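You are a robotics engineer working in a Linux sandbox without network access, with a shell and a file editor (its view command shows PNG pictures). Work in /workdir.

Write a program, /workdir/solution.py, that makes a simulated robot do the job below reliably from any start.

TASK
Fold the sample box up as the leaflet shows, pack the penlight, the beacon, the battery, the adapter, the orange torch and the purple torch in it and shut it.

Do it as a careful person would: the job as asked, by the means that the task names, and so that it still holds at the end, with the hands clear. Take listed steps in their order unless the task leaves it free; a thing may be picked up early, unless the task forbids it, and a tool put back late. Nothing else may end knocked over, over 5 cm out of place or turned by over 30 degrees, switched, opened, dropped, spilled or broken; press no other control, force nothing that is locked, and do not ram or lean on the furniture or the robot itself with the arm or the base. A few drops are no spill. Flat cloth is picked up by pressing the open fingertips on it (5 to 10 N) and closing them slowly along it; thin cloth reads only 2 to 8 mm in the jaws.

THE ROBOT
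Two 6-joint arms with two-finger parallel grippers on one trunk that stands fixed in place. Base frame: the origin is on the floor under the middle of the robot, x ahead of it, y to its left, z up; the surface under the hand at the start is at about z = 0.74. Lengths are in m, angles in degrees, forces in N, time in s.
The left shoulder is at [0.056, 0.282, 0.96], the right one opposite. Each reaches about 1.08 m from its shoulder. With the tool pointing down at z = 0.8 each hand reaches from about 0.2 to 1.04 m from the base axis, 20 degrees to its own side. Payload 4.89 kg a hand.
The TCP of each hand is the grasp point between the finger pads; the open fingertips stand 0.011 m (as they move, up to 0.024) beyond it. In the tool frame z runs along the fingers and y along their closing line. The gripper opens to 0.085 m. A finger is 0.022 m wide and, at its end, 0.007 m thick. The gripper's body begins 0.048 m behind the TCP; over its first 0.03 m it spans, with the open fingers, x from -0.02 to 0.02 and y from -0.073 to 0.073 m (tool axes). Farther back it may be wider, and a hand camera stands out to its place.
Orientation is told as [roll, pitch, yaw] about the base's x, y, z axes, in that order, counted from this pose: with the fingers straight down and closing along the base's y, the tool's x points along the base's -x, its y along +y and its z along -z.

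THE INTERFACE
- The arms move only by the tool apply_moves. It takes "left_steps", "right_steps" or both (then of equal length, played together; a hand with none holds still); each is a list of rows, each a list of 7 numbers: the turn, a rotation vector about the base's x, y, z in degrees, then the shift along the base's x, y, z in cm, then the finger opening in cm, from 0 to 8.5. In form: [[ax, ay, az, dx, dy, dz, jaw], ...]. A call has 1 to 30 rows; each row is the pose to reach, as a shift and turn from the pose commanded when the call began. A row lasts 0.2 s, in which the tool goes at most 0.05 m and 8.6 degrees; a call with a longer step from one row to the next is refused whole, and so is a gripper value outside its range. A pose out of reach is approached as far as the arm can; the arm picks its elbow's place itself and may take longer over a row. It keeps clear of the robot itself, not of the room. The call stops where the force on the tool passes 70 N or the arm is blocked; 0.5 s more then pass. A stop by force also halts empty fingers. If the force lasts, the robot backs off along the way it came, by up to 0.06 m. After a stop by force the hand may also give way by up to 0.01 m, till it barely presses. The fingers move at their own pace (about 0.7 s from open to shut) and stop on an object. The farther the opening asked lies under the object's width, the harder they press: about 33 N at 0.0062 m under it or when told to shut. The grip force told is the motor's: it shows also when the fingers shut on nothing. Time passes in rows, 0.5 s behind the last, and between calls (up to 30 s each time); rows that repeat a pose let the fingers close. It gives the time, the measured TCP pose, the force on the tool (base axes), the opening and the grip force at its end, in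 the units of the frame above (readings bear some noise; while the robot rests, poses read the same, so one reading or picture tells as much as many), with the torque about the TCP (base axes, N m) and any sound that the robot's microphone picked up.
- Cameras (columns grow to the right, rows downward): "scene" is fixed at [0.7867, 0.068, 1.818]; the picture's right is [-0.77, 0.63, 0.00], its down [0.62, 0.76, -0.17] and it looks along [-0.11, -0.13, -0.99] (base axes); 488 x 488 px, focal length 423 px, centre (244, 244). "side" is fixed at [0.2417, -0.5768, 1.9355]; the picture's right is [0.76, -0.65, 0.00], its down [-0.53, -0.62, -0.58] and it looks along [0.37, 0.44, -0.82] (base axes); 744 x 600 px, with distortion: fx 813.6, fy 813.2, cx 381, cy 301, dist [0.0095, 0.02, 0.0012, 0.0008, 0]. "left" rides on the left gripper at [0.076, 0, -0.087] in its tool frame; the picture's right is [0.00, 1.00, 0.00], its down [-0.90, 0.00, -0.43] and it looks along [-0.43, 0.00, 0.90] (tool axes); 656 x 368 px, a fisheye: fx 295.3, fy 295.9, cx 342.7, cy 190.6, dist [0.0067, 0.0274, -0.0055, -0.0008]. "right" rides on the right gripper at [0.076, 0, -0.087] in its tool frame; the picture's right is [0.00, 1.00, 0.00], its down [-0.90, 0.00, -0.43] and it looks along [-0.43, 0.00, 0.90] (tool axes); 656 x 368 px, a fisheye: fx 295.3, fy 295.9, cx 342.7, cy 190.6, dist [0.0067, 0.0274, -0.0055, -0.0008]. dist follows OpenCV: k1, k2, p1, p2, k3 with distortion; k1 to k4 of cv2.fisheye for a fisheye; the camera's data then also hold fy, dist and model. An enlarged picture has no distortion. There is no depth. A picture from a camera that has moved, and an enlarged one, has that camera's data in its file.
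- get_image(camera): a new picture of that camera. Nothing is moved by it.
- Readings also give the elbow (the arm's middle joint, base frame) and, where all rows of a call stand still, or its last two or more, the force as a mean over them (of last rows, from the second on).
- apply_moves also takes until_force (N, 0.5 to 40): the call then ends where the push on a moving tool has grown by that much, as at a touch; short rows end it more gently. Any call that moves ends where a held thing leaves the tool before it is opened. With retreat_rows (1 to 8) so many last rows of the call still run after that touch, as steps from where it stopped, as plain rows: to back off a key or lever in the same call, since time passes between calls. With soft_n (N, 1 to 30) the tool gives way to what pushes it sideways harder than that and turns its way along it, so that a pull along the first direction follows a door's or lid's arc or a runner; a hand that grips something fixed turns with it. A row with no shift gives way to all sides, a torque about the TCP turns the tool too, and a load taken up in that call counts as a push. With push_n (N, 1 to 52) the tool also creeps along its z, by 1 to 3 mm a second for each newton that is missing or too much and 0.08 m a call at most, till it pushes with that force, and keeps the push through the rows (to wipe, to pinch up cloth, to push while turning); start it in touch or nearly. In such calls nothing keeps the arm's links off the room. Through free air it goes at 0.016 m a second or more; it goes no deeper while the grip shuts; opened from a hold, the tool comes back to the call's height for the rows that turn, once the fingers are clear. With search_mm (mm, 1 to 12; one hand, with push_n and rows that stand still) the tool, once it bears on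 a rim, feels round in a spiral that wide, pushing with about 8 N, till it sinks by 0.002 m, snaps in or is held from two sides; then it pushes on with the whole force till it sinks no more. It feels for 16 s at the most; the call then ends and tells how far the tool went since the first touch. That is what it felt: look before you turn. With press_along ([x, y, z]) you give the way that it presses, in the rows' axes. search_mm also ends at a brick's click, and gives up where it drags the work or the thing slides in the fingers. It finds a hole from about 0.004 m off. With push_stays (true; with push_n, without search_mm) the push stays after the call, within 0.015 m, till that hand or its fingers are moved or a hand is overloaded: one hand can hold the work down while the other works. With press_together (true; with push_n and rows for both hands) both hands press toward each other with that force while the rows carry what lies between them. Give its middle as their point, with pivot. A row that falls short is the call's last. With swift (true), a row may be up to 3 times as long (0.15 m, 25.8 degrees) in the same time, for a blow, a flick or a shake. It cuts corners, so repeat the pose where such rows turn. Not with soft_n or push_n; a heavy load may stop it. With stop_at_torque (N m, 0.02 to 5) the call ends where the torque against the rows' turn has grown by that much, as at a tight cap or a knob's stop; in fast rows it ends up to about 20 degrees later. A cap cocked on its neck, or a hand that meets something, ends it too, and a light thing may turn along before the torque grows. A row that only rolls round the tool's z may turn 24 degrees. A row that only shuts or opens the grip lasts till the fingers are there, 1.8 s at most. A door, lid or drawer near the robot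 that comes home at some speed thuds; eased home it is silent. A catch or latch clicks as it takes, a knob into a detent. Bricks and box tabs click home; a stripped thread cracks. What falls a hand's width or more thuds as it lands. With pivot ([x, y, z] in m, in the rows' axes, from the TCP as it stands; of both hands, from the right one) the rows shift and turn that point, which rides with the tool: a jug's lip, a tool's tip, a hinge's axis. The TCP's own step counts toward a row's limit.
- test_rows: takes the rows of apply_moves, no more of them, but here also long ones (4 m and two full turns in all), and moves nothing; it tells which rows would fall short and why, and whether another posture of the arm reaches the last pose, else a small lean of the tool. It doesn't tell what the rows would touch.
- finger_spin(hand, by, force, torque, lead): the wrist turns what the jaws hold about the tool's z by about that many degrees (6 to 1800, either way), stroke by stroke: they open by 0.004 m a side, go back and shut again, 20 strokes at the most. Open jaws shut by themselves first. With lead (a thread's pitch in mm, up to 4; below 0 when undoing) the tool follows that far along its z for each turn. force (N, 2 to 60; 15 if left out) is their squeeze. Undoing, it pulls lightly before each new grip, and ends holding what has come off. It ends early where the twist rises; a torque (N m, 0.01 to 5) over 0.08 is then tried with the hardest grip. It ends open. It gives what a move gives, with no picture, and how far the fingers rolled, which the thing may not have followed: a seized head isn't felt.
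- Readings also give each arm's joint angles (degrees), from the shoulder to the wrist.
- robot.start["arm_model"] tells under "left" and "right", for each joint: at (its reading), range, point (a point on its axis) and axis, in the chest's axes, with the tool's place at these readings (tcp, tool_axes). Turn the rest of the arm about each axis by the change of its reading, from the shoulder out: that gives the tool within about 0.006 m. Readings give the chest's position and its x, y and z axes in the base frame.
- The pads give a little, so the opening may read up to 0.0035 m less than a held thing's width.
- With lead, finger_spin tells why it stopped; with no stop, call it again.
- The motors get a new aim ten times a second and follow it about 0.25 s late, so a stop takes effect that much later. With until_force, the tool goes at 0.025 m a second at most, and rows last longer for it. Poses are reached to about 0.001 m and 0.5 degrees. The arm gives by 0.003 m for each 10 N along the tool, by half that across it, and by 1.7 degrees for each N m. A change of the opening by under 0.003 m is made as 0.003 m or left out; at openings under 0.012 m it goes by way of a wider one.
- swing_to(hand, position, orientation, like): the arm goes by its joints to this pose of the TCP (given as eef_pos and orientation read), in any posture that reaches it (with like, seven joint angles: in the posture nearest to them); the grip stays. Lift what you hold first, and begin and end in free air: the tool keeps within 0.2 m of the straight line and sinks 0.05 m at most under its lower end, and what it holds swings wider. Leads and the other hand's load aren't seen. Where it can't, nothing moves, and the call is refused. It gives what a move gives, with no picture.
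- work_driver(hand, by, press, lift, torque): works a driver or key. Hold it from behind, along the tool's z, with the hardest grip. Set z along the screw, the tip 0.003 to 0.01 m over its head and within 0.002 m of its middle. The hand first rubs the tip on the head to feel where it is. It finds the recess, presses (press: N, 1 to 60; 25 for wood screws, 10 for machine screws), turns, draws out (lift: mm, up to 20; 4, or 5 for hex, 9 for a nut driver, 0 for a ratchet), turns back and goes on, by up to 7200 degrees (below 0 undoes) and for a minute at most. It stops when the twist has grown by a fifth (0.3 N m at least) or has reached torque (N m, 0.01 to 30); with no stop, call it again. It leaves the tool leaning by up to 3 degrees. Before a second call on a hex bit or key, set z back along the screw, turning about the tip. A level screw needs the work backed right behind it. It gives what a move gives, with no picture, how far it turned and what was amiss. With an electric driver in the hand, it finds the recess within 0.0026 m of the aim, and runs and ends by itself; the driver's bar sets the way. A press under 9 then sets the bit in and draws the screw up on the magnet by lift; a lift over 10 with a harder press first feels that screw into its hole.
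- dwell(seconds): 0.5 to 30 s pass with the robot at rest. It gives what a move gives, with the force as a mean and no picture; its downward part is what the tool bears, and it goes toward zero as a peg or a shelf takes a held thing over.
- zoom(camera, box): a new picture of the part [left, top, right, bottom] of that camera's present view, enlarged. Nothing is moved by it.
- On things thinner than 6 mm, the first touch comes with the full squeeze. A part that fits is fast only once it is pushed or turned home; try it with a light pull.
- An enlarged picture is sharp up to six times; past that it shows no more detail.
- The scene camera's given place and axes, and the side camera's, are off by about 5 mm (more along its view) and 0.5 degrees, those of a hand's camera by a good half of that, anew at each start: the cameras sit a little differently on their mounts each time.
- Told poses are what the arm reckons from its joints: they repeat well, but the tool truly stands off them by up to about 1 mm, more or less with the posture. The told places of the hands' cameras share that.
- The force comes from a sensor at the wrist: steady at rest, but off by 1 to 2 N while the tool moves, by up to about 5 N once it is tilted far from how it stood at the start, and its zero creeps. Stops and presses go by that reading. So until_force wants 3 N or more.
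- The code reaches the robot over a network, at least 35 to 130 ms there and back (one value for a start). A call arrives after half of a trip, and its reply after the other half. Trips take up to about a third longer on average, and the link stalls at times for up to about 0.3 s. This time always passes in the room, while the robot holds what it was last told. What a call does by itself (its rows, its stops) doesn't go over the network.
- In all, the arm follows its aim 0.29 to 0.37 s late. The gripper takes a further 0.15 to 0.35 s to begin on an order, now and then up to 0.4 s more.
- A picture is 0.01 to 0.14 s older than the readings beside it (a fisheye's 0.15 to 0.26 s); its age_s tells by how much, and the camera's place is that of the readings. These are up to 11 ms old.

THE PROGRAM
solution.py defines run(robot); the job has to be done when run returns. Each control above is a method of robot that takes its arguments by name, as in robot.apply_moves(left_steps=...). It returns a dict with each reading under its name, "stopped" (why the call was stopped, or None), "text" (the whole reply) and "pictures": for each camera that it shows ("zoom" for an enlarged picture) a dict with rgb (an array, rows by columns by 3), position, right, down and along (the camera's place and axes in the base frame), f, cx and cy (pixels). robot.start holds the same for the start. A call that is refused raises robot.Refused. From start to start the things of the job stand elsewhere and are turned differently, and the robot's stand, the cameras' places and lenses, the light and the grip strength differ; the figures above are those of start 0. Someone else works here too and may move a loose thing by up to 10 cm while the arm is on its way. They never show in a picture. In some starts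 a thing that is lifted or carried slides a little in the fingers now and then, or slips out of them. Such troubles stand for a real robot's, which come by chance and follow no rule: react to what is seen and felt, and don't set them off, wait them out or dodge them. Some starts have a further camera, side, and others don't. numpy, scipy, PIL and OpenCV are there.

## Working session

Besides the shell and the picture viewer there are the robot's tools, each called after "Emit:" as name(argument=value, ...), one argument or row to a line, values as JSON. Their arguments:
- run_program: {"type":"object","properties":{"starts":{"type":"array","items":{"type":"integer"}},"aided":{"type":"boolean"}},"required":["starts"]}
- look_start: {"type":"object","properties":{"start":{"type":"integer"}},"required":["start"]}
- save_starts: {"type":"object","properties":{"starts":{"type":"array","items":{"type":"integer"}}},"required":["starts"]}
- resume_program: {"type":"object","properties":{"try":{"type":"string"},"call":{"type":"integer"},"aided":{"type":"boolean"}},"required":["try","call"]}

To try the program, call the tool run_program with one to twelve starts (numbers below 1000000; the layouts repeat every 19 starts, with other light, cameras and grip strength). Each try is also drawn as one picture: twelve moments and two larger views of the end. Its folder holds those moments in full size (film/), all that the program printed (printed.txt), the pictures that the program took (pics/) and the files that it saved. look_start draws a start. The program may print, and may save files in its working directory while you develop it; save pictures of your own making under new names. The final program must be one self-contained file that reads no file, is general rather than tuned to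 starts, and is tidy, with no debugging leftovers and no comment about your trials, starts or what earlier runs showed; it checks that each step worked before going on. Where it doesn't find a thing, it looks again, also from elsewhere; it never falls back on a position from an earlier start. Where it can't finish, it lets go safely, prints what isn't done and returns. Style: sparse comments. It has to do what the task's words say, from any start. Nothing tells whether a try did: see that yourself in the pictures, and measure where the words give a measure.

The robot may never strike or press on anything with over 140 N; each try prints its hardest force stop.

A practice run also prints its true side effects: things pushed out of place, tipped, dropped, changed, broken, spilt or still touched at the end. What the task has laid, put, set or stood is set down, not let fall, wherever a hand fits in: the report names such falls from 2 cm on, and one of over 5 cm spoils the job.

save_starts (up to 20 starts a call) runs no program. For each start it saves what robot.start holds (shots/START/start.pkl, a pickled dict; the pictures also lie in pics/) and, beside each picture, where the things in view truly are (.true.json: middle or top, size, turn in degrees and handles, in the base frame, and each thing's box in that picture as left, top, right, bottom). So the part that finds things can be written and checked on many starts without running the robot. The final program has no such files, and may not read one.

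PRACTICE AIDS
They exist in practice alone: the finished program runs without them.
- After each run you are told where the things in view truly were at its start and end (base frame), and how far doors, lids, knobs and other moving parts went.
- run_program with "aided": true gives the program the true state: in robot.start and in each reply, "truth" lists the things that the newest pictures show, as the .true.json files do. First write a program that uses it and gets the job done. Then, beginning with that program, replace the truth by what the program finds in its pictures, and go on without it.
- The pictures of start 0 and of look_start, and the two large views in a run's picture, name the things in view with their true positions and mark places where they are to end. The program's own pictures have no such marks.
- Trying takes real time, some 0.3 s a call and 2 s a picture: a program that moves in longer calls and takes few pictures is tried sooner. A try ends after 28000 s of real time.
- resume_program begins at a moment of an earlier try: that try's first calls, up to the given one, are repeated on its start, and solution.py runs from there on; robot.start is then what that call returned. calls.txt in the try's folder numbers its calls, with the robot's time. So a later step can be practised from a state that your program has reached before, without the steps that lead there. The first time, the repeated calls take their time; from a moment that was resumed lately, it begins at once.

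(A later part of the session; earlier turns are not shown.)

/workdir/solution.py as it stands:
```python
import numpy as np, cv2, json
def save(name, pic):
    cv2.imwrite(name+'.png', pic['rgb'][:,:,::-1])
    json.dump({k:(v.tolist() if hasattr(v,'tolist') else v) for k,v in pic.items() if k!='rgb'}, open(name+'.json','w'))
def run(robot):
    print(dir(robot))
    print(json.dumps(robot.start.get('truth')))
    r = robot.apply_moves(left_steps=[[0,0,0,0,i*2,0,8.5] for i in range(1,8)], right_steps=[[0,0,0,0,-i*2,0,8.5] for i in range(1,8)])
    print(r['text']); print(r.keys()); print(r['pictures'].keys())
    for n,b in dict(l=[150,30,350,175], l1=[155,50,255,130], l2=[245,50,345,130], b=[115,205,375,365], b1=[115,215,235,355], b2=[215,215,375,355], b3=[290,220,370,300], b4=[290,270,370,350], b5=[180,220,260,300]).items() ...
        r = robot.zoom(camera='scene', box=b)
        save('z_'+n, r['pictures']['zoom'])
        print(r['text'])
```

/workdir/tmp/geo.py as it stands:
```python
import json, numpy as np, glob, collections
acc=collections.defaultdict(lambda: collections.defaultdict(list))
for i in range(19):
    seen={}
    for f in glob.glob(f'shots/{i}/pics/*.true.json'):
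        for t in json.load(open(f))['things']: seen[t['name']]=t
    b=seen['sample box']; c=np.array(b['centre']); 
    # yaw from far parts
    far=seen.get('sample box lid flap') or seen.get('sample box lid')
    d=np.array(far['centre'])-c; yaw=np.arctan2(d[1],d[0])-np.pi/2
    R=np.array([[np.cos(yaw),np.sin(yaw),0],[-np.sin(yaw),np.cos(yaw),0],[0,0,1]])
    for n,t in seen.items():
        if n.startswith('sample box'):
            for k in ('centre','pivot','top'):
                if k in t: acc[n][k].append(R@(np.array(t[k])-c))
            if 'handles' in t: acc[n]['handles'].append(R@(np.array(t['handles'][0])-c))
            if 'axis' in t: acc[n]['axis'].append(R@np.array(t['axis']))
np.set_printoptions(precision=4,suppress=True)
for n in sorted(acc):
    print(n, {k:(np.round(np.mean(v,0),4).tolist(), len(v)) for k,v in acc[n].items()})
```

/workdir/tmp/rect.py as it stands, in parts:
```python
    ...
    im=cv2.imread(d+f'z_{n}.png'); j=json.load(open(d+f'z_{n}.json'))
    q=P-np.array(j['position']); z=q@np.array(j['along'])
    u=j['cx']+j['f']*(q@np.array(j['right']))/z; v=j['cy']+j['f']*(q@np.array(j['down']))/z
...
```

View /workdir/tmp/a.png

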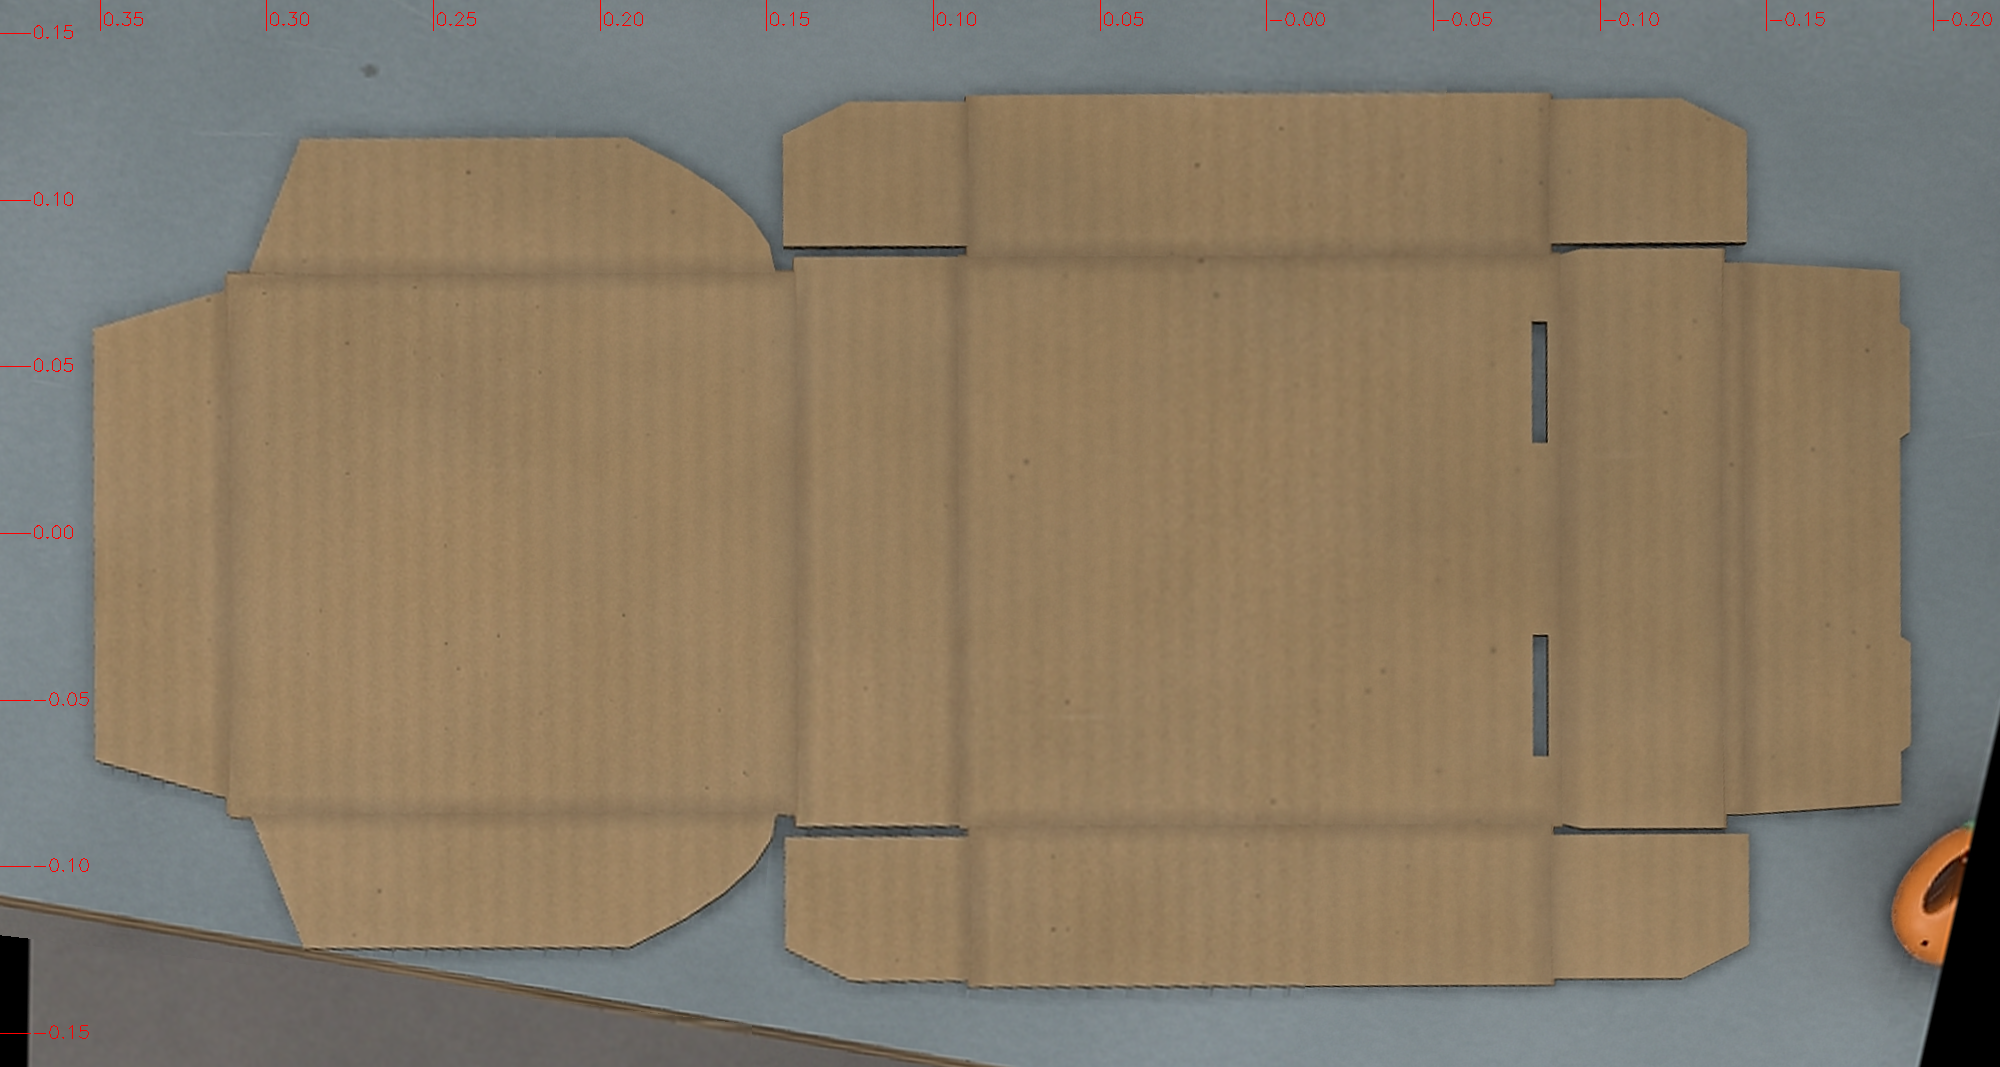

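```bash
cd /workdir; python3 - <<'EOF'
import re
s=open('tmp/geo.py').read()
s=s.replace("    d=np.array(far","    if far is None: continue\n    d=np.array(far")
open('tmp/geo.py','w').write(s)
EOF
python3 tmp/geo.py; python3 -c "
import json,glob
names=set()
for f in glob.glob('/workdir/shots/*/pics/*.true.json'):
    for t in json.load(open(f))['things']: names.add(t['name'])
print(sorted(names))
"
```

```text
sample box {'centre': ([0.0, 0.0, 0.0], 18)}
sample box back wall {'centre': ([-0.0002, 0.1163, 0.0], 7), 'pivot': ([-0.0002, 0.0916, 0.0], 7), 'axis': ([1.0, 0.0009, 0.0], 7)}
sample box front wall {'centre': ([-0.0002, -0.1165, 0.0], 11), 'pivot': ([-0.0, -0.0916, 0.0], 11), 'axis': ([-0.9988, 0.0002, 0.0], 11)}
sample box inner wall {'centre': ([-0.0001, -0.1716, 0.0], 17), 'pivot': ([-0.0003, -0.1475, 0.0], 17), 'handles': ([-0.0001, -0.1877, 0.0], 17), 'axis': ([-0.9994, 0.0, 0.0], 17)}
sample box inside {'top': ([-0.0001, 0.0016, 0.002], 18)}
sample box left back ear {'centre': ([-0.1109, 0.1157, 0.0], 8), 'pivot': ([-0.1118, 0.0881, 0.0], 8), 'handles': ([-0.1013, 0.1367, 0.0], 8), 'axis': ([0.9986, 0.0021, 0.0], 8)}
sample box left front ear {'centre': ([-0.1112, -0.1176, 0.0], 12), 'pivot': ([-0.1118, -0.0883, 0.0], 12), 'handles': ([-0.1014, -0.1402, 0.0], 12), 'axis': ([-0.998, -0.0001, 0.0], 12)}
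sample box left lid wing {'centre': ([-0.1012, 0.2306, 0.0], 14), 'pivot': ([-0.0821, 0.2273, 0.0], 14), 'handles': ([-0.115, 0.2417, 0.0], 14), 'axis': ([-0.001, 0.9994, 0.0], 14)}
sample box left side {'centre': ([-0.1111, -0.0002, 0.0], 5), 'pivot': ([-0.0865, -0.0001, 0.0], 5), 'axis': ([0.0006, 0.9974, 0.0], 5)}
sample box lid {'centre': ([-0.0002, 0.2272, 0.0], 17), 'pivot': ([-0.0001, 0.1405, 0.0], 17), 'axis': ([0.9993, 0.0005, 0.0], 17)}
sample box lid flap {'centre': ([0.0, 0.3337, 0.0], 18), 'pivot': ([0.0001, 0.3136, 0.0], 18), 'handles': ([0.0001, 0.3466, 0.0], 18), 'axis': ([0.9992, 0.0002, 0.0], 18)}
sample box right back ear {'centre': ([0.1111, 0.1156, 0.0], 1), 'pivot': ([0.1114, 0.0877, 0.0], 1), 'handles': ([0.107, 0.1363, 0.0], 1), 'axis': ([1.003, 0.0015, 0.0], 1)}
sample box right front ear {'centre': ([0.111, -0.1173, 0.0], 7), 'pivot': ([0.1117, -0.0881, 0.0], 7), 'handles': ([0.1069, -0.1402, 0.0], 7), 'axis': ([-1.0004, 0.0009, 0.0], 7)}
sample box right lid wing {'centre': ([0.1013, 0.2303, 0.0], 12), 'pivot': ([0.0819, 0.2272, 0.0], 12), 'handles': ([0.115, 0.2415, 0.0], 12), 'axis': ([0.0003, -1.0, 0.0], 12)}
sample box right side {'centre': ([0.1108, -0.0002, 0.0], 2), 'pivot': ([0.0865, -0.0002, 0.0], 2), 'axis': ([-0.0026, -1.0016, 0.0], 2)}
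sample box wall top {'centre': ([-0.0001, -0.1442, 0.0], 13), 'pivot': ([-0.0, -0.1406, 0.0], 13), 'axis': ([-0.9991, 0.0004, 0.0], 13)}
['adapter', 'battery', 'beacon', 'penlight', 'sample box', 'sample box back wall', 'sample box front wall', 'sample box inner wall', 'sample box inside', 'sample box left back ear', 'sample box left front ear', 'sample box left lid wing', 'sample box left side', 'sample box lid', 'sample box lid flap', 'sample box right back ear', 'sample box right front ear', 'sample box right lid wing', 'sample box right side', 'sample box wall top', 'torch']
```

View /workdir/shots/1/pics/000_side.png

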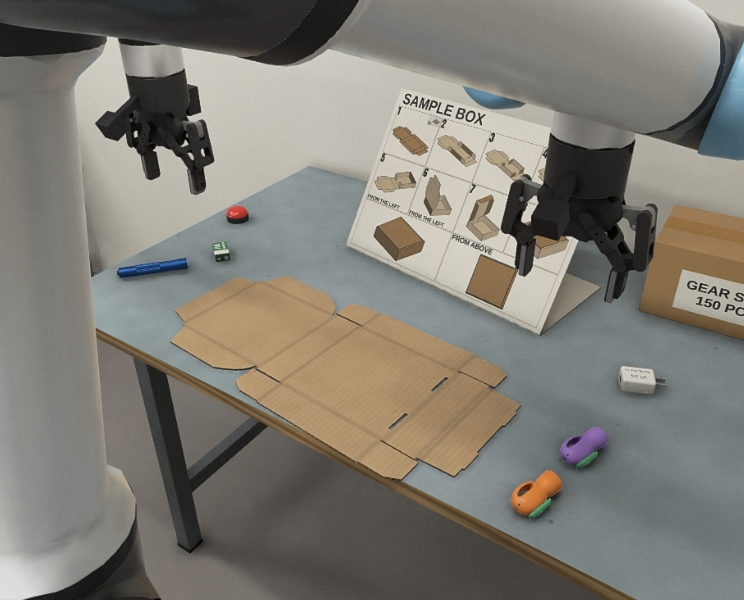

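View /workdir/shots/1/pics/000_right.png

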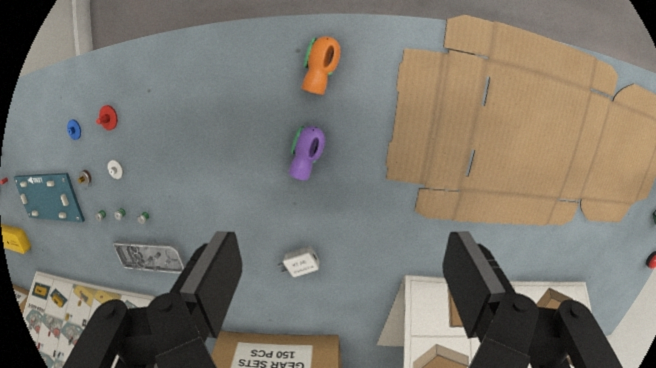

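```bash
cd /workdir; mkdir -p dev
cat > dev/lib.py <<'EOF'
import numpy as np, cv2, json
from scipy.spatial.transform import Rotation as Rot
np.set_printoptions(precision=4, suppress=True, linewidth=200)
R0 = np.diag([-1., 1., -1.])
def rx(a): return Rot.from_euler('x', a, degrees=True).as_matrix()
def ry(a): return Rot.from_euler('y', a, degrees=True).as_matrix()
def rz(a): return Rot.from_euler('z', a, degrees=True).as_matrix()
def V(*a): return np.array(a, float)
HANDS = ('left', 'right')

class Bot:
    def __init__(s, robot):
        s.r = robot; s.last = robot.start; s.cmd = {}; s.jaw = {}; s.n = 0; s.T = {}
        for h in HANDS:
            s.sync(h); s.jaw[h] = min(8.5, s.last[h + '_opening'] * 100)
            if s.jaw[h] < 0.15: s.jaw[h] = 0
        s.note(robot.start)
    def note(s, r):
        s.fresh = set()
        for t in r.get('truth') or []:
            n = t['name'].replace('sample box ', ''); s.T[n] = t; s.fresh.add(n)
    def pose(s, h):
        return np.array(s.last[h + '_eef_pos']), Rot.from_euler('xyz', s.last[h + '_orientation'], degrees=True).as_matrix() @ R0
    def force(s, h): return np.array(s.last[h + '_contact_force'])
    def sync(s, h): s.cmd[h] = s.pose(h)
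    def angles(s):
        return ' '.join(f"{n}={s.T[n]['now']:.0f}" for n in sorted(s.fresh) if 'now' in s.T[n]) + (f" box={s.T['sample box']['centre']} {s.T['sample box']['yaw']} t{s.T['sample box']['tilt']}" if 'sample box' in s.fresh else '')
    def send(s, rows, **kw):
        a = {}
        for h, ps in rows.items():
            p0, Q0 = s.cmd[h]
            a[h + '_steps'] = [[*map(float, Rot.from_matrix(Q @ Q0.T).as_rotvec(degrees=True)), *map(float, (p - p0) * 100), float(j)] for p, Q, j in ps]
        s.last = s.r.apply_moves(**a, **kw); s.note(s.last)
        for h, ps in rows.items():
            s.cmd[h] = ps[-1][:2]; s.jaw[h] = ps[-1][2]
            if s.last['stopped'] or 'push_n' in kw or 'soft_n' in kw: s.sync(h)
        if s.last['stopped']: print('  STOP', s.last['stopped'])
        return s.last
    def rows(s, h, way, step, turn):
        p0, Q0 = s.cmd[h]; j0 = s.jaw[h]; out = []
        for w in way:
            p = p0 if w[0] is None else np.array(w[0]); Q = Q0 if w[1] is None else w[1]; j = j0 if len(w) < 3 or w[2] is None else w[2]
            rv = Rot.from_matrix(Q @ Q0.T).as_rotvec()
            n = max(1, int(np.ceil(max(np.linalg.norm(p - p0) / step, np.degrees(np.linalg.norm(rv)) / turn) - 1e-6)))
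            out += [(p0 + (p - p0) * k / n, Rot.from_rotvec(rv * k / n).as_matrix() @ Q0, j) for k in range(1, n + 1)]
            p0, Q0, j0 = p, Q, j
        return out
    def go(s, step=0.04, turn=8, hold=0, left=None, right=None, **kw):
        rows = {h: s.rows(h, w, step, turn) for h, w in (('left', left), ('right', right)) if w}
        n = max(map(len, rows.values())) + hold
        for h in rows: rows[h] += [rows[h][-1]] * (n - len(rows[h]))
        for i in range(0, n, 30):
            r = s.send({h: rows[h][i:i + 30] for h in rows}, **kw)
            if r['stopped']: break
        return r
    def save(s, name, pic):
        cv2.imwrite(name + '.png', pic['rgb'][:, :, ::-1])
        json.dump({k: (v.tolist() if hasattr(v, 'tolist') else v) for k, v in pic.items() if k != 'rgb'}, open(name + '.json', 'w'))
    def snap(s, tag, cam='side', at=None, rad=0.2):
        if at is None:
            r = s.r.get_image(camera=cam); pic = r['pictures'][cam]
        else:
            c = s.cams[cam]; q = np.array(at) - c['position']; z = q @ c['along']
            u = c['cx'] + c['f'] * (q @ c['right']) / z; v = c['cy'] + c['f'] * (q @ c['down']) / z; w = c['f'] * rad / z
            H, W = c['rgb'].shape[:2]; k = W / H
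            r = s.r.zoom(camera=cam, box=[int(max(0, u - w * k)), int(max(0, v - w)), int(min(W, u + w * k)), int(min(H, v + w))]); pic = r['pictures']['zoom']
        s.note(r); s.n += 1; s.save(f's{s.n:02d}_{tag}', pic)
        return pic
    def getcams(s):
        s.cams = dict(s.r.start.get('pictures') or {})
        for c in ('side', 'scene'):
            if c not in s.cams:
                r = s.r.get_image(camera=c); s.cams[c] = r['pictures'][c]; s.note(r)

class Frame:
    def __init__(s, c, yaw):
        s.c = V(c[0], c[1], 0.74); s.R = rz(yaw); s.yaw = yaw
    def p(s, *a): return s.c + s.R @ V(*a)
    def inv(s, p): return s.R.T @ (np.array(p) - s.c)
def tipoff(jaw): return 0.011 + 0.013 * np.sqrt(max(0, 1 - (jaw / 8.5) ** 2))
EOF
cat > dev/mk.sh <<'EOF'
#!/bin/bash
cat /workdir/dev/lib.py /workdir/dev/$1 > /workdir/solution.py
python3 -m py_compile /workdir/solution.py
EOF
chmod +x dev/mk.sh
cat > dev/m.py <<'EOF'
import sys, glob, cv2, numpy as np, os
# montage: m.py run cols size [patterns]
run = sorted(glob.glob(f'/workdir/runs/{sys.argv[1]}*'))[-1] if sys.argv[1] != 'last' else max(glob.glob('/workdir/runs/*'), key=os.path.getmtime)
cols = int(sys.argv[2]); W = int(sys.argv[3])
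fs = [f for p in (sys.argv[4:] or ['s*.png']) for f in sorted(glob.glob(run + '/' + p))]
ims = []
for f in fs:
    im = cv2.imread(f); im = cv2.resize(im, (W, int(im.shape[0] * W / im.shape[1])), interpolation=cv2.INTER_AREA if W < im.shape[1] else cv2.INTER_CUBIC)
    cv2.putText(im, os.path.basename(f)[:-4], (4, 16), 0, 0.55, (0, 0, 255), 2); ims.append(im)
rows = []
for i in range(0, len(ims), cols):
    r = ims[i:i + cols]; H = max(x.shape[0] for x in r)
    r = [np.pad(x, ((0, H - x.shape[0]), (0, 0), (0, 0))) for x in r] + [np.zeros((H, W, 3), np.uint8)] * (cols - len(r))
    rows.append(np.hstack(r))
cv2.imwrite('/workdir/tmp/a.png', np.vstack(rows)); print(run, len(ims))
EOF
cat > dev/e1.py <<'EOF'
def run(robot):
    b = Bot(robot); b.getcams()
    F = Frame(b.T['sample box']['centre'], b.T['sample box']['yaw'])
    print(b.angles())
    # left holds the back wall, right lifts far side
    QL = F.R @ rx(-20) @ rz(90) @ R0
    pl = F.p(0, 0.115, 0.003)
    QR = F.R @ rx(10) @ R0
    b.go(left=[(pl - QL[:, 2] * 0.06, QL, 8.5)], right=[(F.p(0.16, -0.03, 0.1), F.R @ R0, 0)])
    print(b.last['text'])
    b.go(left=[(pl - QL[:, 2] * 0.0, QL, 8.5)], step=0.005, until_force=4)
    print(b.last['text']); print('left touch', F.inv(b.pose('left')[0]))
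    b.go(left=[(None, None)], hold=4, push_n=25, push_stays=True)
    print(b.last['text']); print('left press', F.inv(b.pose('left')[0]))
    b.go(right=[(F.p(0.16, -0.03, 0.035), None)])
    b.go(right=[(F.p(0.16, -0.03, 0.015), None)], step=0.002, until_force=3)
    print(b.last['text']); print('right touch', F.inv(b.pose('right')[0]))
    b.snap('a', 'side', F.p(0, 0, 0.05)); print(b.angles())
    b.snap('a', 'scene', F.p(0, 0, 0.05)); print(b.angles())
    b.snap('a', 'right'); print(b.angles())
    b.snap('a', 'left'); print(b.angles())
EOF
dev/mk.sh e1.py
```

```text
(no output)
```

Emit:
run_program(
  starts=[1],
  aided=true,
)

```text
start 1: the program ran to its end; ended at 11 s after 9 calls; force stops 0; side effects: sample box back is still touched; picture: runs/003_start1/film.png
truly, at the start (base frame, m): sample box middle [0.62, -0.182, 0.741], turned -5.0 degrees; penlight middle [0.651, 0.302, 0.749], turned -40.0 degrees; sample box inside top [0.62, -0.18, 0.743], turned -5.0 degrees; beacon middle [0.884, 0.322, 0.753], turned 3.0 degrees; battery middle [0.758, 0.243, 0.748], turned -129.0 degrees; adapter middle [0.814, -0.505, 0.751], turned -67.0 degrees; torch middle [0.543, -0.462, 0.751], turned -17.0 degrees; torch middle [0.645, -0.481, 0.751], turned -20.0 degrees; sample box lid flap middle [0.648, 0.151, 0.741], turned to 0.0 degrees (shut 90.0, open 0.0); sample box left lid wing middle [0.539, 0.056, 0.741], turned to 0.0 degrees (shut 90.0, open 0.0); sample box lid middle [0.639, 0.044, 0.741], turned to 0.0 degrees (shut 90.0, open 0.0); sample box inner wall middle [0.606, -0.353, 0.741], turned to 0.0 degrees (shut 90.0, open 0.0); sample box wall top middle [0.608, -0.326, 0.741], turned to -0.0 degrees (shut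 90.0, open 0.0); sample box right lid wing middle [0.74, 0.039, 0.741], turned to 0.0 degrees (shut 90.0, open 0.0); sample box front wall middle [0.61, -0.298, 0.741], turned to -0.0 degrees (shut 90.0, open 0.0); sample box right front ear middle [0.721, -0.308, 0.741], turned to -0.0 degrees (shut 90.0, open 0.0)
truly, at the end (base frame, m): sample box middle [0.621, -0.184, 0.741], turned -5.0 degrees; penlight middle [0.651, 0.302, 0.749], turned -40.0 degrees; sample box inside top [0.621, -0.182, 0.743], turned -5.0 degrees; beacon middle [0.884, 0.322, 0.753], turned 3.0 degrees; battery middle [0.758, 0.243, 0.748], turned -129.0 degrees; adapter middle [0.814, -0.505, 0.751], turned -67.0 degrees; torch middle [0.543, -0.462, 0.751], turned -17.0 degrees; torch middle [0.645, -0.481, 0.751], turned -20.0 degrees; sample box back wall middle [0.631, -0.068, 0.741], turned to -0.1 degrees (shut 90.0, open 0.0); sample box right side middle [0.732, -0.193, 0.742], turned to 0.0 degrees (shut 90.0, open 0.0); sample box right front ear middle [0.721, -0.31, 0.742], turned to -0.0 degrees (shut 90.0, open 0.0); sample box lid middle [0.64, 0.043, 0.742], turned to 0.4 degrees (shut 90.0, open 0.0); sample box right back ear middle [0.741, -0.078, 0.741], turned to 0.0 degrees (shut 90.0, open 0.0); sample box left back ear middle [0.52, -0.059, 0.741], turned to 0.0 degrees (shut 90.0, open 0.0); sample box right lid wing middle [0.741, 0.038, 0.742], turned to 0.0 degrees (shut 90.0, open 0.0); sample box left lid wing middle [0.54, 0.055, 0.742], turned to 0.0 degrees (shut 90.0, open 0.0)
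truly, parts that move: sample box lid flap turns from 90 (shut) to 0 (open) degrees: 0 at the start, 0 to 0 on the way, 0 at the end; sample box left lid wing turns from 90 (shut) to 0 (open) degrees: 0 at the start, 0 to 0 on the way, 0 at the end; sample box lid turns from 90 (shut) to 0 (open) degrees: 0 at the start, 0 to 0.4 on the way, 0.4 at the end; sample box inner wall turns from 90 (shut) to 0 (open) degrees: 0 at the start, 0 to 0 on the way, 0 at the end; sample box wall top turns from 90 (shut) to 0 (open) degrees: -0 at the start, -0 to -0 on the way, -0 at the end; sample box right lid wing turns from 90 (shut) to 0 (open) degrees: 0 at the start, 0 to 0 on the way, 0 at the end; sample box front wall turns from 90 (shut) to 0 (open) degrees: -0 at the start, -0 to -0 on the way, -0 at the end; sample box right front ear turns from 90 (shut) to 0 (open) degrees: -0 at the start, -0 to -0 on the way, -0 at the end
 [0.34, 0.19, 0.01]
left_opening: 0.0857
left_gripper_force: 1.2
left_joint angles: [23.9, 47.6, 0.0, 86.8, 141.0, 71.6, 110.1]
left_elbow: [0.344, 0.2859, 1.2472]
right_eef_pos: [0.7761, -0.2253, 0.8403]
right_orientation: [0.0, -0.1, -5.0]
right_contact_force: [-0.5, 0.6, 0.5]
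right_mean force: [-0.5, 0.75, 0.44]
right_ft_torque: [-0.09, -0.08, 0.01]
right_opening: 0.0
right_gripper_force: 35.2
right_joint angles: [4.8, 42.6, 0.0, 76.5, 119.2, 90.0, 9.8]
right_elbow: [0.3459, -0.389, 1.273]
left joints allow a turn about the tool's z of: [280.0, -60.0]
chest position: [-0.0004, 0.0002, 0.96]
chest axes: [[1.0, 0.0, 0.0006], [0.0, 1.0, -0.0003], [-0.0006, 0.0003, 1.0]]
left press [0.0012 0.1185 0.0159]
  STOP stopped in row 8 (right hand): the force on the tool changed by as much as was asked; the commanded pose now lies on the row's line, as far along as the tool got
time: 10.7
left_eef_pos: [0.6316, -0.0642, 0.7559]
left_orientation: [0.0, 19.5, 85.1]
left_contact_force: [-3.7, 10.0, 23.5]
left_still pressing with: 25
left_ft_torque: [0.3, 0.22, 0.0]
left_opening: 0.0857
left_gripper_force: 1.4
left_joint angles: [23.9, 47.6, 0.0, 86.8, 140.9, 71.6, 110.1]
left_elbow: [0.344, 0.2859, 1.2472]
right_eef_pos: [0.7756, -0.2252, 0.7632]
right_orientation: [0.0, -0.1, -5.0]
right_contact_force: [1.1, -0.4, 1.9]
right_ft_torque: [0.0, 0.0, 0.02]
right_opening: 0.0
right_gripper_force: 35.3
right_joint angles: [4.8, 48.4, 0.0, 78.9, 127.3, 90.0, 9.8]
right_elbow: [0.376, -0.386, 1.2418]
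right joints allow a turn about the tool's z of: [160.0, -180.0]
chest position: [-0.0005, 0.0002, 0.9601]
chest axes: [[1.0, 0.0, 0.0006], [0.0, 1.0, -0.0003], [-0.0006, 0.0003, 1.0]]
stopped in row 8 (right hand): the force on the tool changed by as much as was asked; the commanded pose now lies on the row's line, as far along as the tool got
right touch [ 0.1588 -0.0295  0.0232]
back wall=-0 left back ear=0 left lid wing=0 lid=0 right back ear=0 right front ear=-0 right lid wing=0 right side=0 box=[0.621, -0.184, 0.741] -5.0 t0
back wall=-0 left back ear=0 left lid wing=0 lid=0 right back ear=0 right front ear=-0 right lid wing=0 right side=0 box=[0.621, -0.184, 0.741] -5.0 t0
back wall=-0 left back ear=0 left lid wing=0 lid=0 right back ear=0 right front ear=-0 right lid wing=0 right side=0 box=[0.621, -0.184, 0.741] -5.0 t0
back wall=-0 left back ear=0 left lid wing=0 lid=0 right back ear=0 right front ear=-0 right lid wing=0 right side=0 box=[0.621, -0.184, 0.741] -5.0 t0
```

```bash
cd /workdir; grep -n "left touch" runs/003_start1/printed.txt; python3 dev/m.py last 2 740
```

```text
45:left touch [0.0004 0.1197 0.0169]
/workdir/runs/003_start1 4
```

View /workdir/tmp/a.png

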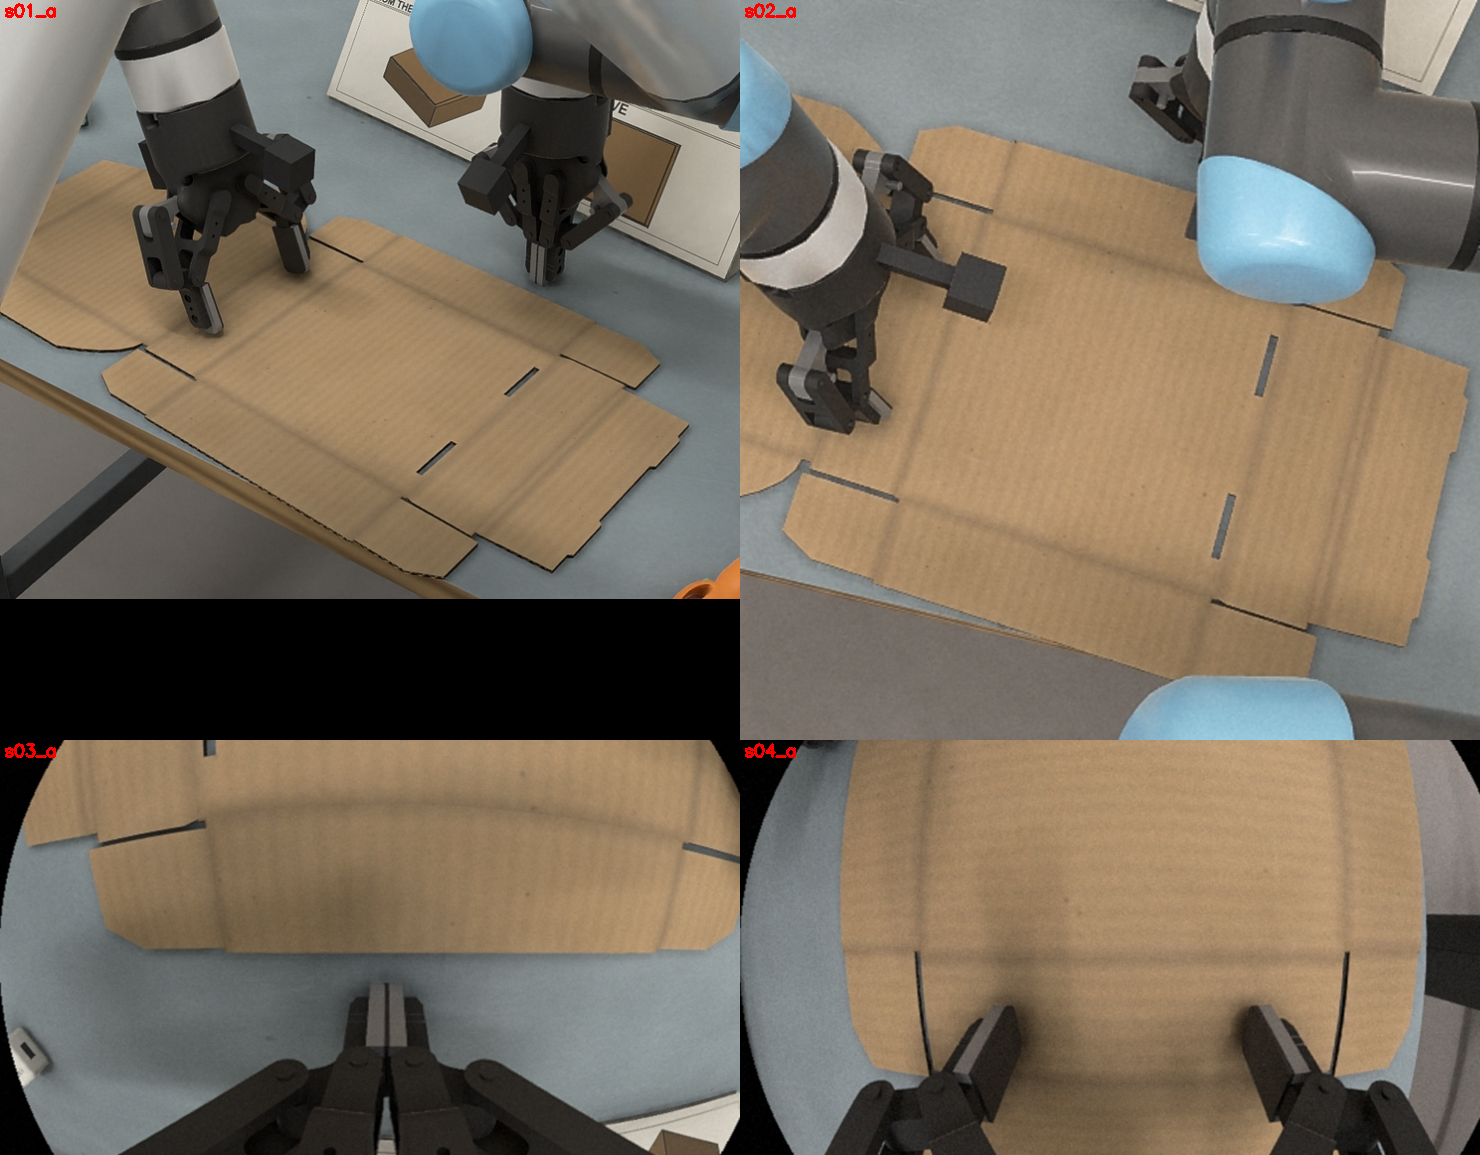

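```bash
cd /workdir; cat > dev/e2.py <<'EOF'
def run(robot):
    b = Bot(robot); b.getcams()
    F = Frame(b.T['sample box']['centre'], b.T['sample box']['yaw'])
    QL = F.R @ rx(-20) @ rz(90) @ R0
    pl = F.p(0, 0.115, 0.017)
    b.go(left=[(pl + V(0, 0, 0.03), QL, 8.5)], right=[(F.p(0.16, -0.0, 0.1), F.R @ R0, 0)])
    b.go(left=[(pl - V(0, 0, 0.01), QL, 8.5)], step=0.005, until_force=4)
    b.go(left=[(None, None)], hold=4, push_n=30, push_stays=True, press_along=[0, 0, -1])
    b.go(right=[(F.p(0.155, 0, 0.035), None), (F.p(0.155, 0, 0.0245), None)])
    def rep(t):
        print(t, F.inv(b.pose('right')[0]), F.R.T @ b.force('right'), F.R.T @ b.force('left'), b.T['right side']['now'] if 'right side' in b.fresh else None, b.T['sample box']['centre'])
    b.go(right=[(F.p(0.14, 0, 0.0245), None)], step=0.001, until_force=5)
    b.snap('a', 'side', F.p(0.08, 0, 0.03), 0.1)
    rep('push')
    p = F.inv(b.cmd['right'][0])
    for dz in (0.002, 0.004, 0.007, 0.010, 0.015, 0.02, 0.025, 0.03):
        dx = 0.049 - np.sqrt(0.049 ** 2 - dz ** 2)
        b.go(right=[(F.p(p[0] - dx, 0, p[2] + dz), None)], step=0.002, hold=1)
        rep(dz)
    b.snap('b', 'side', F.p(0.08, 0, 0.03), 0.1)
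    for x in (0.12, 0.11, 0.10, 0.095, 0.09):
        b.go(right=[(F.p(x, 0, p[2] + 0.03), None)], step=0.004, hold=1)
        rep(x)
    b.snap('c', 'side', F.p(0.08, 0, 0.03), 0.1)
    b.go(right=[(F.p(0.15, 0, p[2] + 0.03), None)], step=0.01, hold=1)
    rep('free')
    b.snap('d', 'side', F.p(0.08, 0, 0.03), 0.1)
    b.last = robot.dwell(seconds=10); b.note(b.last); rep('later')
EOF
dev/mk.sh e2.py
```

```text
(no output)
```

Emit:
run_program(
  starts=[1],
  aided=true,
)

```text
start 1: the program ran to its end; ended at 43 s after 24 calls; force stops 0; side effects: sample box back is still touched; picture: runs/004_start1/film.png
truly, at the start (base frame, m): sample box middle [0.62, -0.182, 0.741], turned -5.0 degrees; penlight middle [0.651, 0.302, 0.749], turned -40.0 degrees; sample box inside top [0.62, -0.18, 0.743], turned -5.0 degrees; beacon middle [0.884, 0.322, 0.753], turned 3.0 degrees; battery middle [0.758, 0.243, 0.748], turned -129.0 degrees; adapter middle [0.814, -0.505, 0.751], turned -67.0 degrees; torch middle [0.543, -0.462, 0.751], turned -17.0 degrees; torch middle [0.645, -0.481, 0.751], turned -20.0 degrees; sample box lid flap middle [0.648, 0.151, 0.741], turned to 0.0 degrees (shut 90.0, open 0.0); sample box left lid wing middle [0.539, 0.056, 0.741], turned to 0.0 degrees (shut 90.0, open 0.0); sample box lid middle [0.639, 0.044, 0.741], turned to 0.0 degrees (shut 90.0, open 0.0); sample box inner wall middle [0.606, -0.353, 0.741], turned to 0.0 degrees (shut 90.0, open 0.0); sample box wall top middle [0.608, -0.326, 0.741], turned to -0.0 degrees (shut 90.0, open 0.0); sample box right lid wing middle [0.74, 0.039, 0.741], turned to 0.0 degrees (shut 90.0, open 0.0); sample box front wall middle [0.61, -0.298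, 0.741], turned to -0.0 degrees (shut 90.0, open 0.0); sample box right front ear middle [0.721, -0.308, 0.741], turned to -0.0 degrees (shut 90.0, open 0.0)
truly, at the end (base frame, m): sample box middle [0.62, -0.182, 0.741], turned -5.0 degrees; penlight middle [0.651, 0.302, 0.749], turned -40.0 degrees; sample box inside top [0.621, -0.18, 0.743], turned -5.0 degrees; beacon middle [0.884, 0.322, 0.753], turned 3.0 degrees; battery middle [0.758, 0.243, 0.748], turned -129.0 degrees; adapter middle [0.814, -0.505, 0.751], turned -67.0 degrees; torch middle [0.543, -0.462, 0.751], turned -17.0 degrees; torch middle [0.645, -0.481, 0.751], turned -20.0 degrees; sample box back wall middle [0.63, -0.066, 0.741], turned to -0.0 degrees (shut 90.0, open 0.0); sample box right side middle [0.731, -0.191, 0.742], turned to 0.1 degrees (shut 90.0, open 0.0); sample box right back ear middle [0.741, -0.076, 0.742], turned to 0.1 degrees (shut 90.0, open 0.0); sample box left back ear middle [0.52, -0.057, 0.742], turned to 0.1 degrees (shut 90.0, open 0.0); sample box lid middle [0.64, 0.044, 0.742], turned to 0.5 degrees (shut 90.0, open 0.0); sample box right front ear middle [0.721, -0.308, 0.742], turned to -0.0 degrees (shut 90.0, open 0.0); sample box right lid wing middle [0.741, 0.039, 0.742], turned to 0.0 degrees (shut 90.0, open 0.0); sample box left lid wing middle [0.539, 0.056, 0.742], turned to 0.0 degrees (shut 90.0, open 0.0)
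truly, parts that move: sample box lid flap turns from 90 (shut) to 0 (open) degrees: 0 at the start, 0 to 0 on the way, 0 at the end; sample box left lid wing turns from 90 (shut) to 0 (open) degrees: 0 at the start, 0 to 0 on the way, 0 at the end; sample box lid turns from 90 (shut) to 0 (open) degrees: 0 at the start, 0 to 0.5 on the way, 0.5 at the end; sample box inner wall turns from 90 (shut) to 0 (open) degrees: 0 at the start, 0 to 0 on the way, 0 at the end; sample box wall top turns from 90 (shut) to 0 (open) degrees: -0 at the start, -0 to -0 on the way, -0 at the end; sample box right lid wing turns from 90 (shut) to 0 (open) degrees: 0 at the start, 0 to 0 on the way, 0 at the end; sample box front wall turns from 90 (shut) to 0 (open) degrees: -0 at the start, -0 to -0 on the way, -0 at the end; sample box right front ear turns from 90 (shut) to 0 (open) degrees: -0 at the start, -0 to -0 on the way, -0 at the end
  STOP stopped in row 8 (left hand): the force on the tool changed by as much as was asked; the commanded pose now lies on the row's line, as far along as the tool got
  STOP stopped in row 12 (right hand): the force on the tool changed by as much as was asked; the commanded pose now lies on the row's line, as far along as the tool got
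push [0.1455 0.0003 0.0259] [1.7583 0.5554 0.2   ] [-8.4241 -1.2389 30.2   ] 0.0 [0.62, -0.182, 0.741]
0.002 [ 0.1458 -0.0003  0.0269] [-0.5977 -0.0523  0.1   ] [-8.1514 -0.9139 30.1   ] 0.1 [0.62, -0.182, 0.741]
0.004 [ 0.1461 -0.0001  0.0285] [-0.6886 -0.1606  0.2   ] [-7.9347 -1.0957 29.9   ] 0.1 [0.62, -0.182, 0.741]
0.007 [0.1458 0.0004 0.0319] [-0.7409  0.4371  0.2   ] [-7.8089 -1.3859 30.    ] 0.1 [0.62, -0.182, 0.741]
0.01 [0.1452 0.0004 0.0345] [-0.7795 -0.269  -0.3   ] [-7.8176 -1.2862 30.1   ] 0.1 [0.62, -0.182, 0.741]
0.015 [ 0.1438 -0.0001  0.0398] [-0.8231  0.2291  0.2   ] [-7.7355 -1.0783 30.1   ] 0.1 [0.62, -0.182, 0.741]
0.02 [ 0.1419 -0.      0.0449] [-1.1307  0.3026  0.    ] [-7.6271 -1.1692 29.8   ] 0.1 [0.62, -0.182, 0.741]
0.025 [ 0.1394 -0.0005  0.0493] [-0.6674  0.7447  0.    ] [-7.7093 -1.3772 29.7   ] 0.1 [0.62, -0.182, 0.741]
0.03 [ 0.136  -0.      0.0543] [-0.9053  0.0212 -0.2   ] [-7.4366 -1.0521 29.9   ] 0.1 [0.62, -0.182, 0.741]
0.12 [ 0.1212 -0.      0.0544] [-0.6413  0.4458  0.1   ] [-7.4279 -1.1518 30.    ] 0.1 [0.62, -0.182, 0.741]
0.11 [0.1102 0.0001 0.0548] [-0.6413  0.4458  0.4   ] [-7.662  -0.7707 30.6   ] 0.1 [0.62, -0.182, 0.741]
0.1 [ 0.1009 -0.0002  0.0546] [-0.797  -0.0697  1.    ] [-7.3283 -1.143  30.    ] 0.1 [0.62, -0.182, 0.741]
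0.095 [ 0.0958 -0.0004  0.0546] [-1.1045  0.0037  0.1   ] [-7.2374 -1.0347 30.    ] 0.1 [0.62, -0.182, 0.741]
0.09 [ 0.0903 -0.0002  0.0542] [-0.1432  0.4894  0.5   ] [-7.3195 -1.2427 30.    ] 0.1 [0.62, -0.182, 0.741]
free [ 0.1505 -0.0001  0.0545] [-1.0398  0.4109  0.4   ] [-7.1029 -1.4245 29.8   ] 0.1 [0.62, -0.182, 0.741]
later [ 0.1505 -0.0001  0.0546] [-1.0485  0.5106  0.3   ] [-6.5139 -1.2726 29.6   ] 0.1 [0.62, -0.182, 0.741]
```

```bash
cd /workdir; python3 dev/m.py last 2 740 s01* s02*
```

```text
Traceback (most recent call last):
  File "/workdir/dev/m.py", line 8, in <module>
    im = cv2.imread(f); im = cv2.resize(im, (W, int(im.shape[0] * W / im.shape[1])), interpolation=cv2.INTER_AREA if W < im.shape[1] else cv2.INTER_CUBIC)
                                                    ^^^^^^^^
AttributeError: 'NoneType' object has no attribute 'shape'
```

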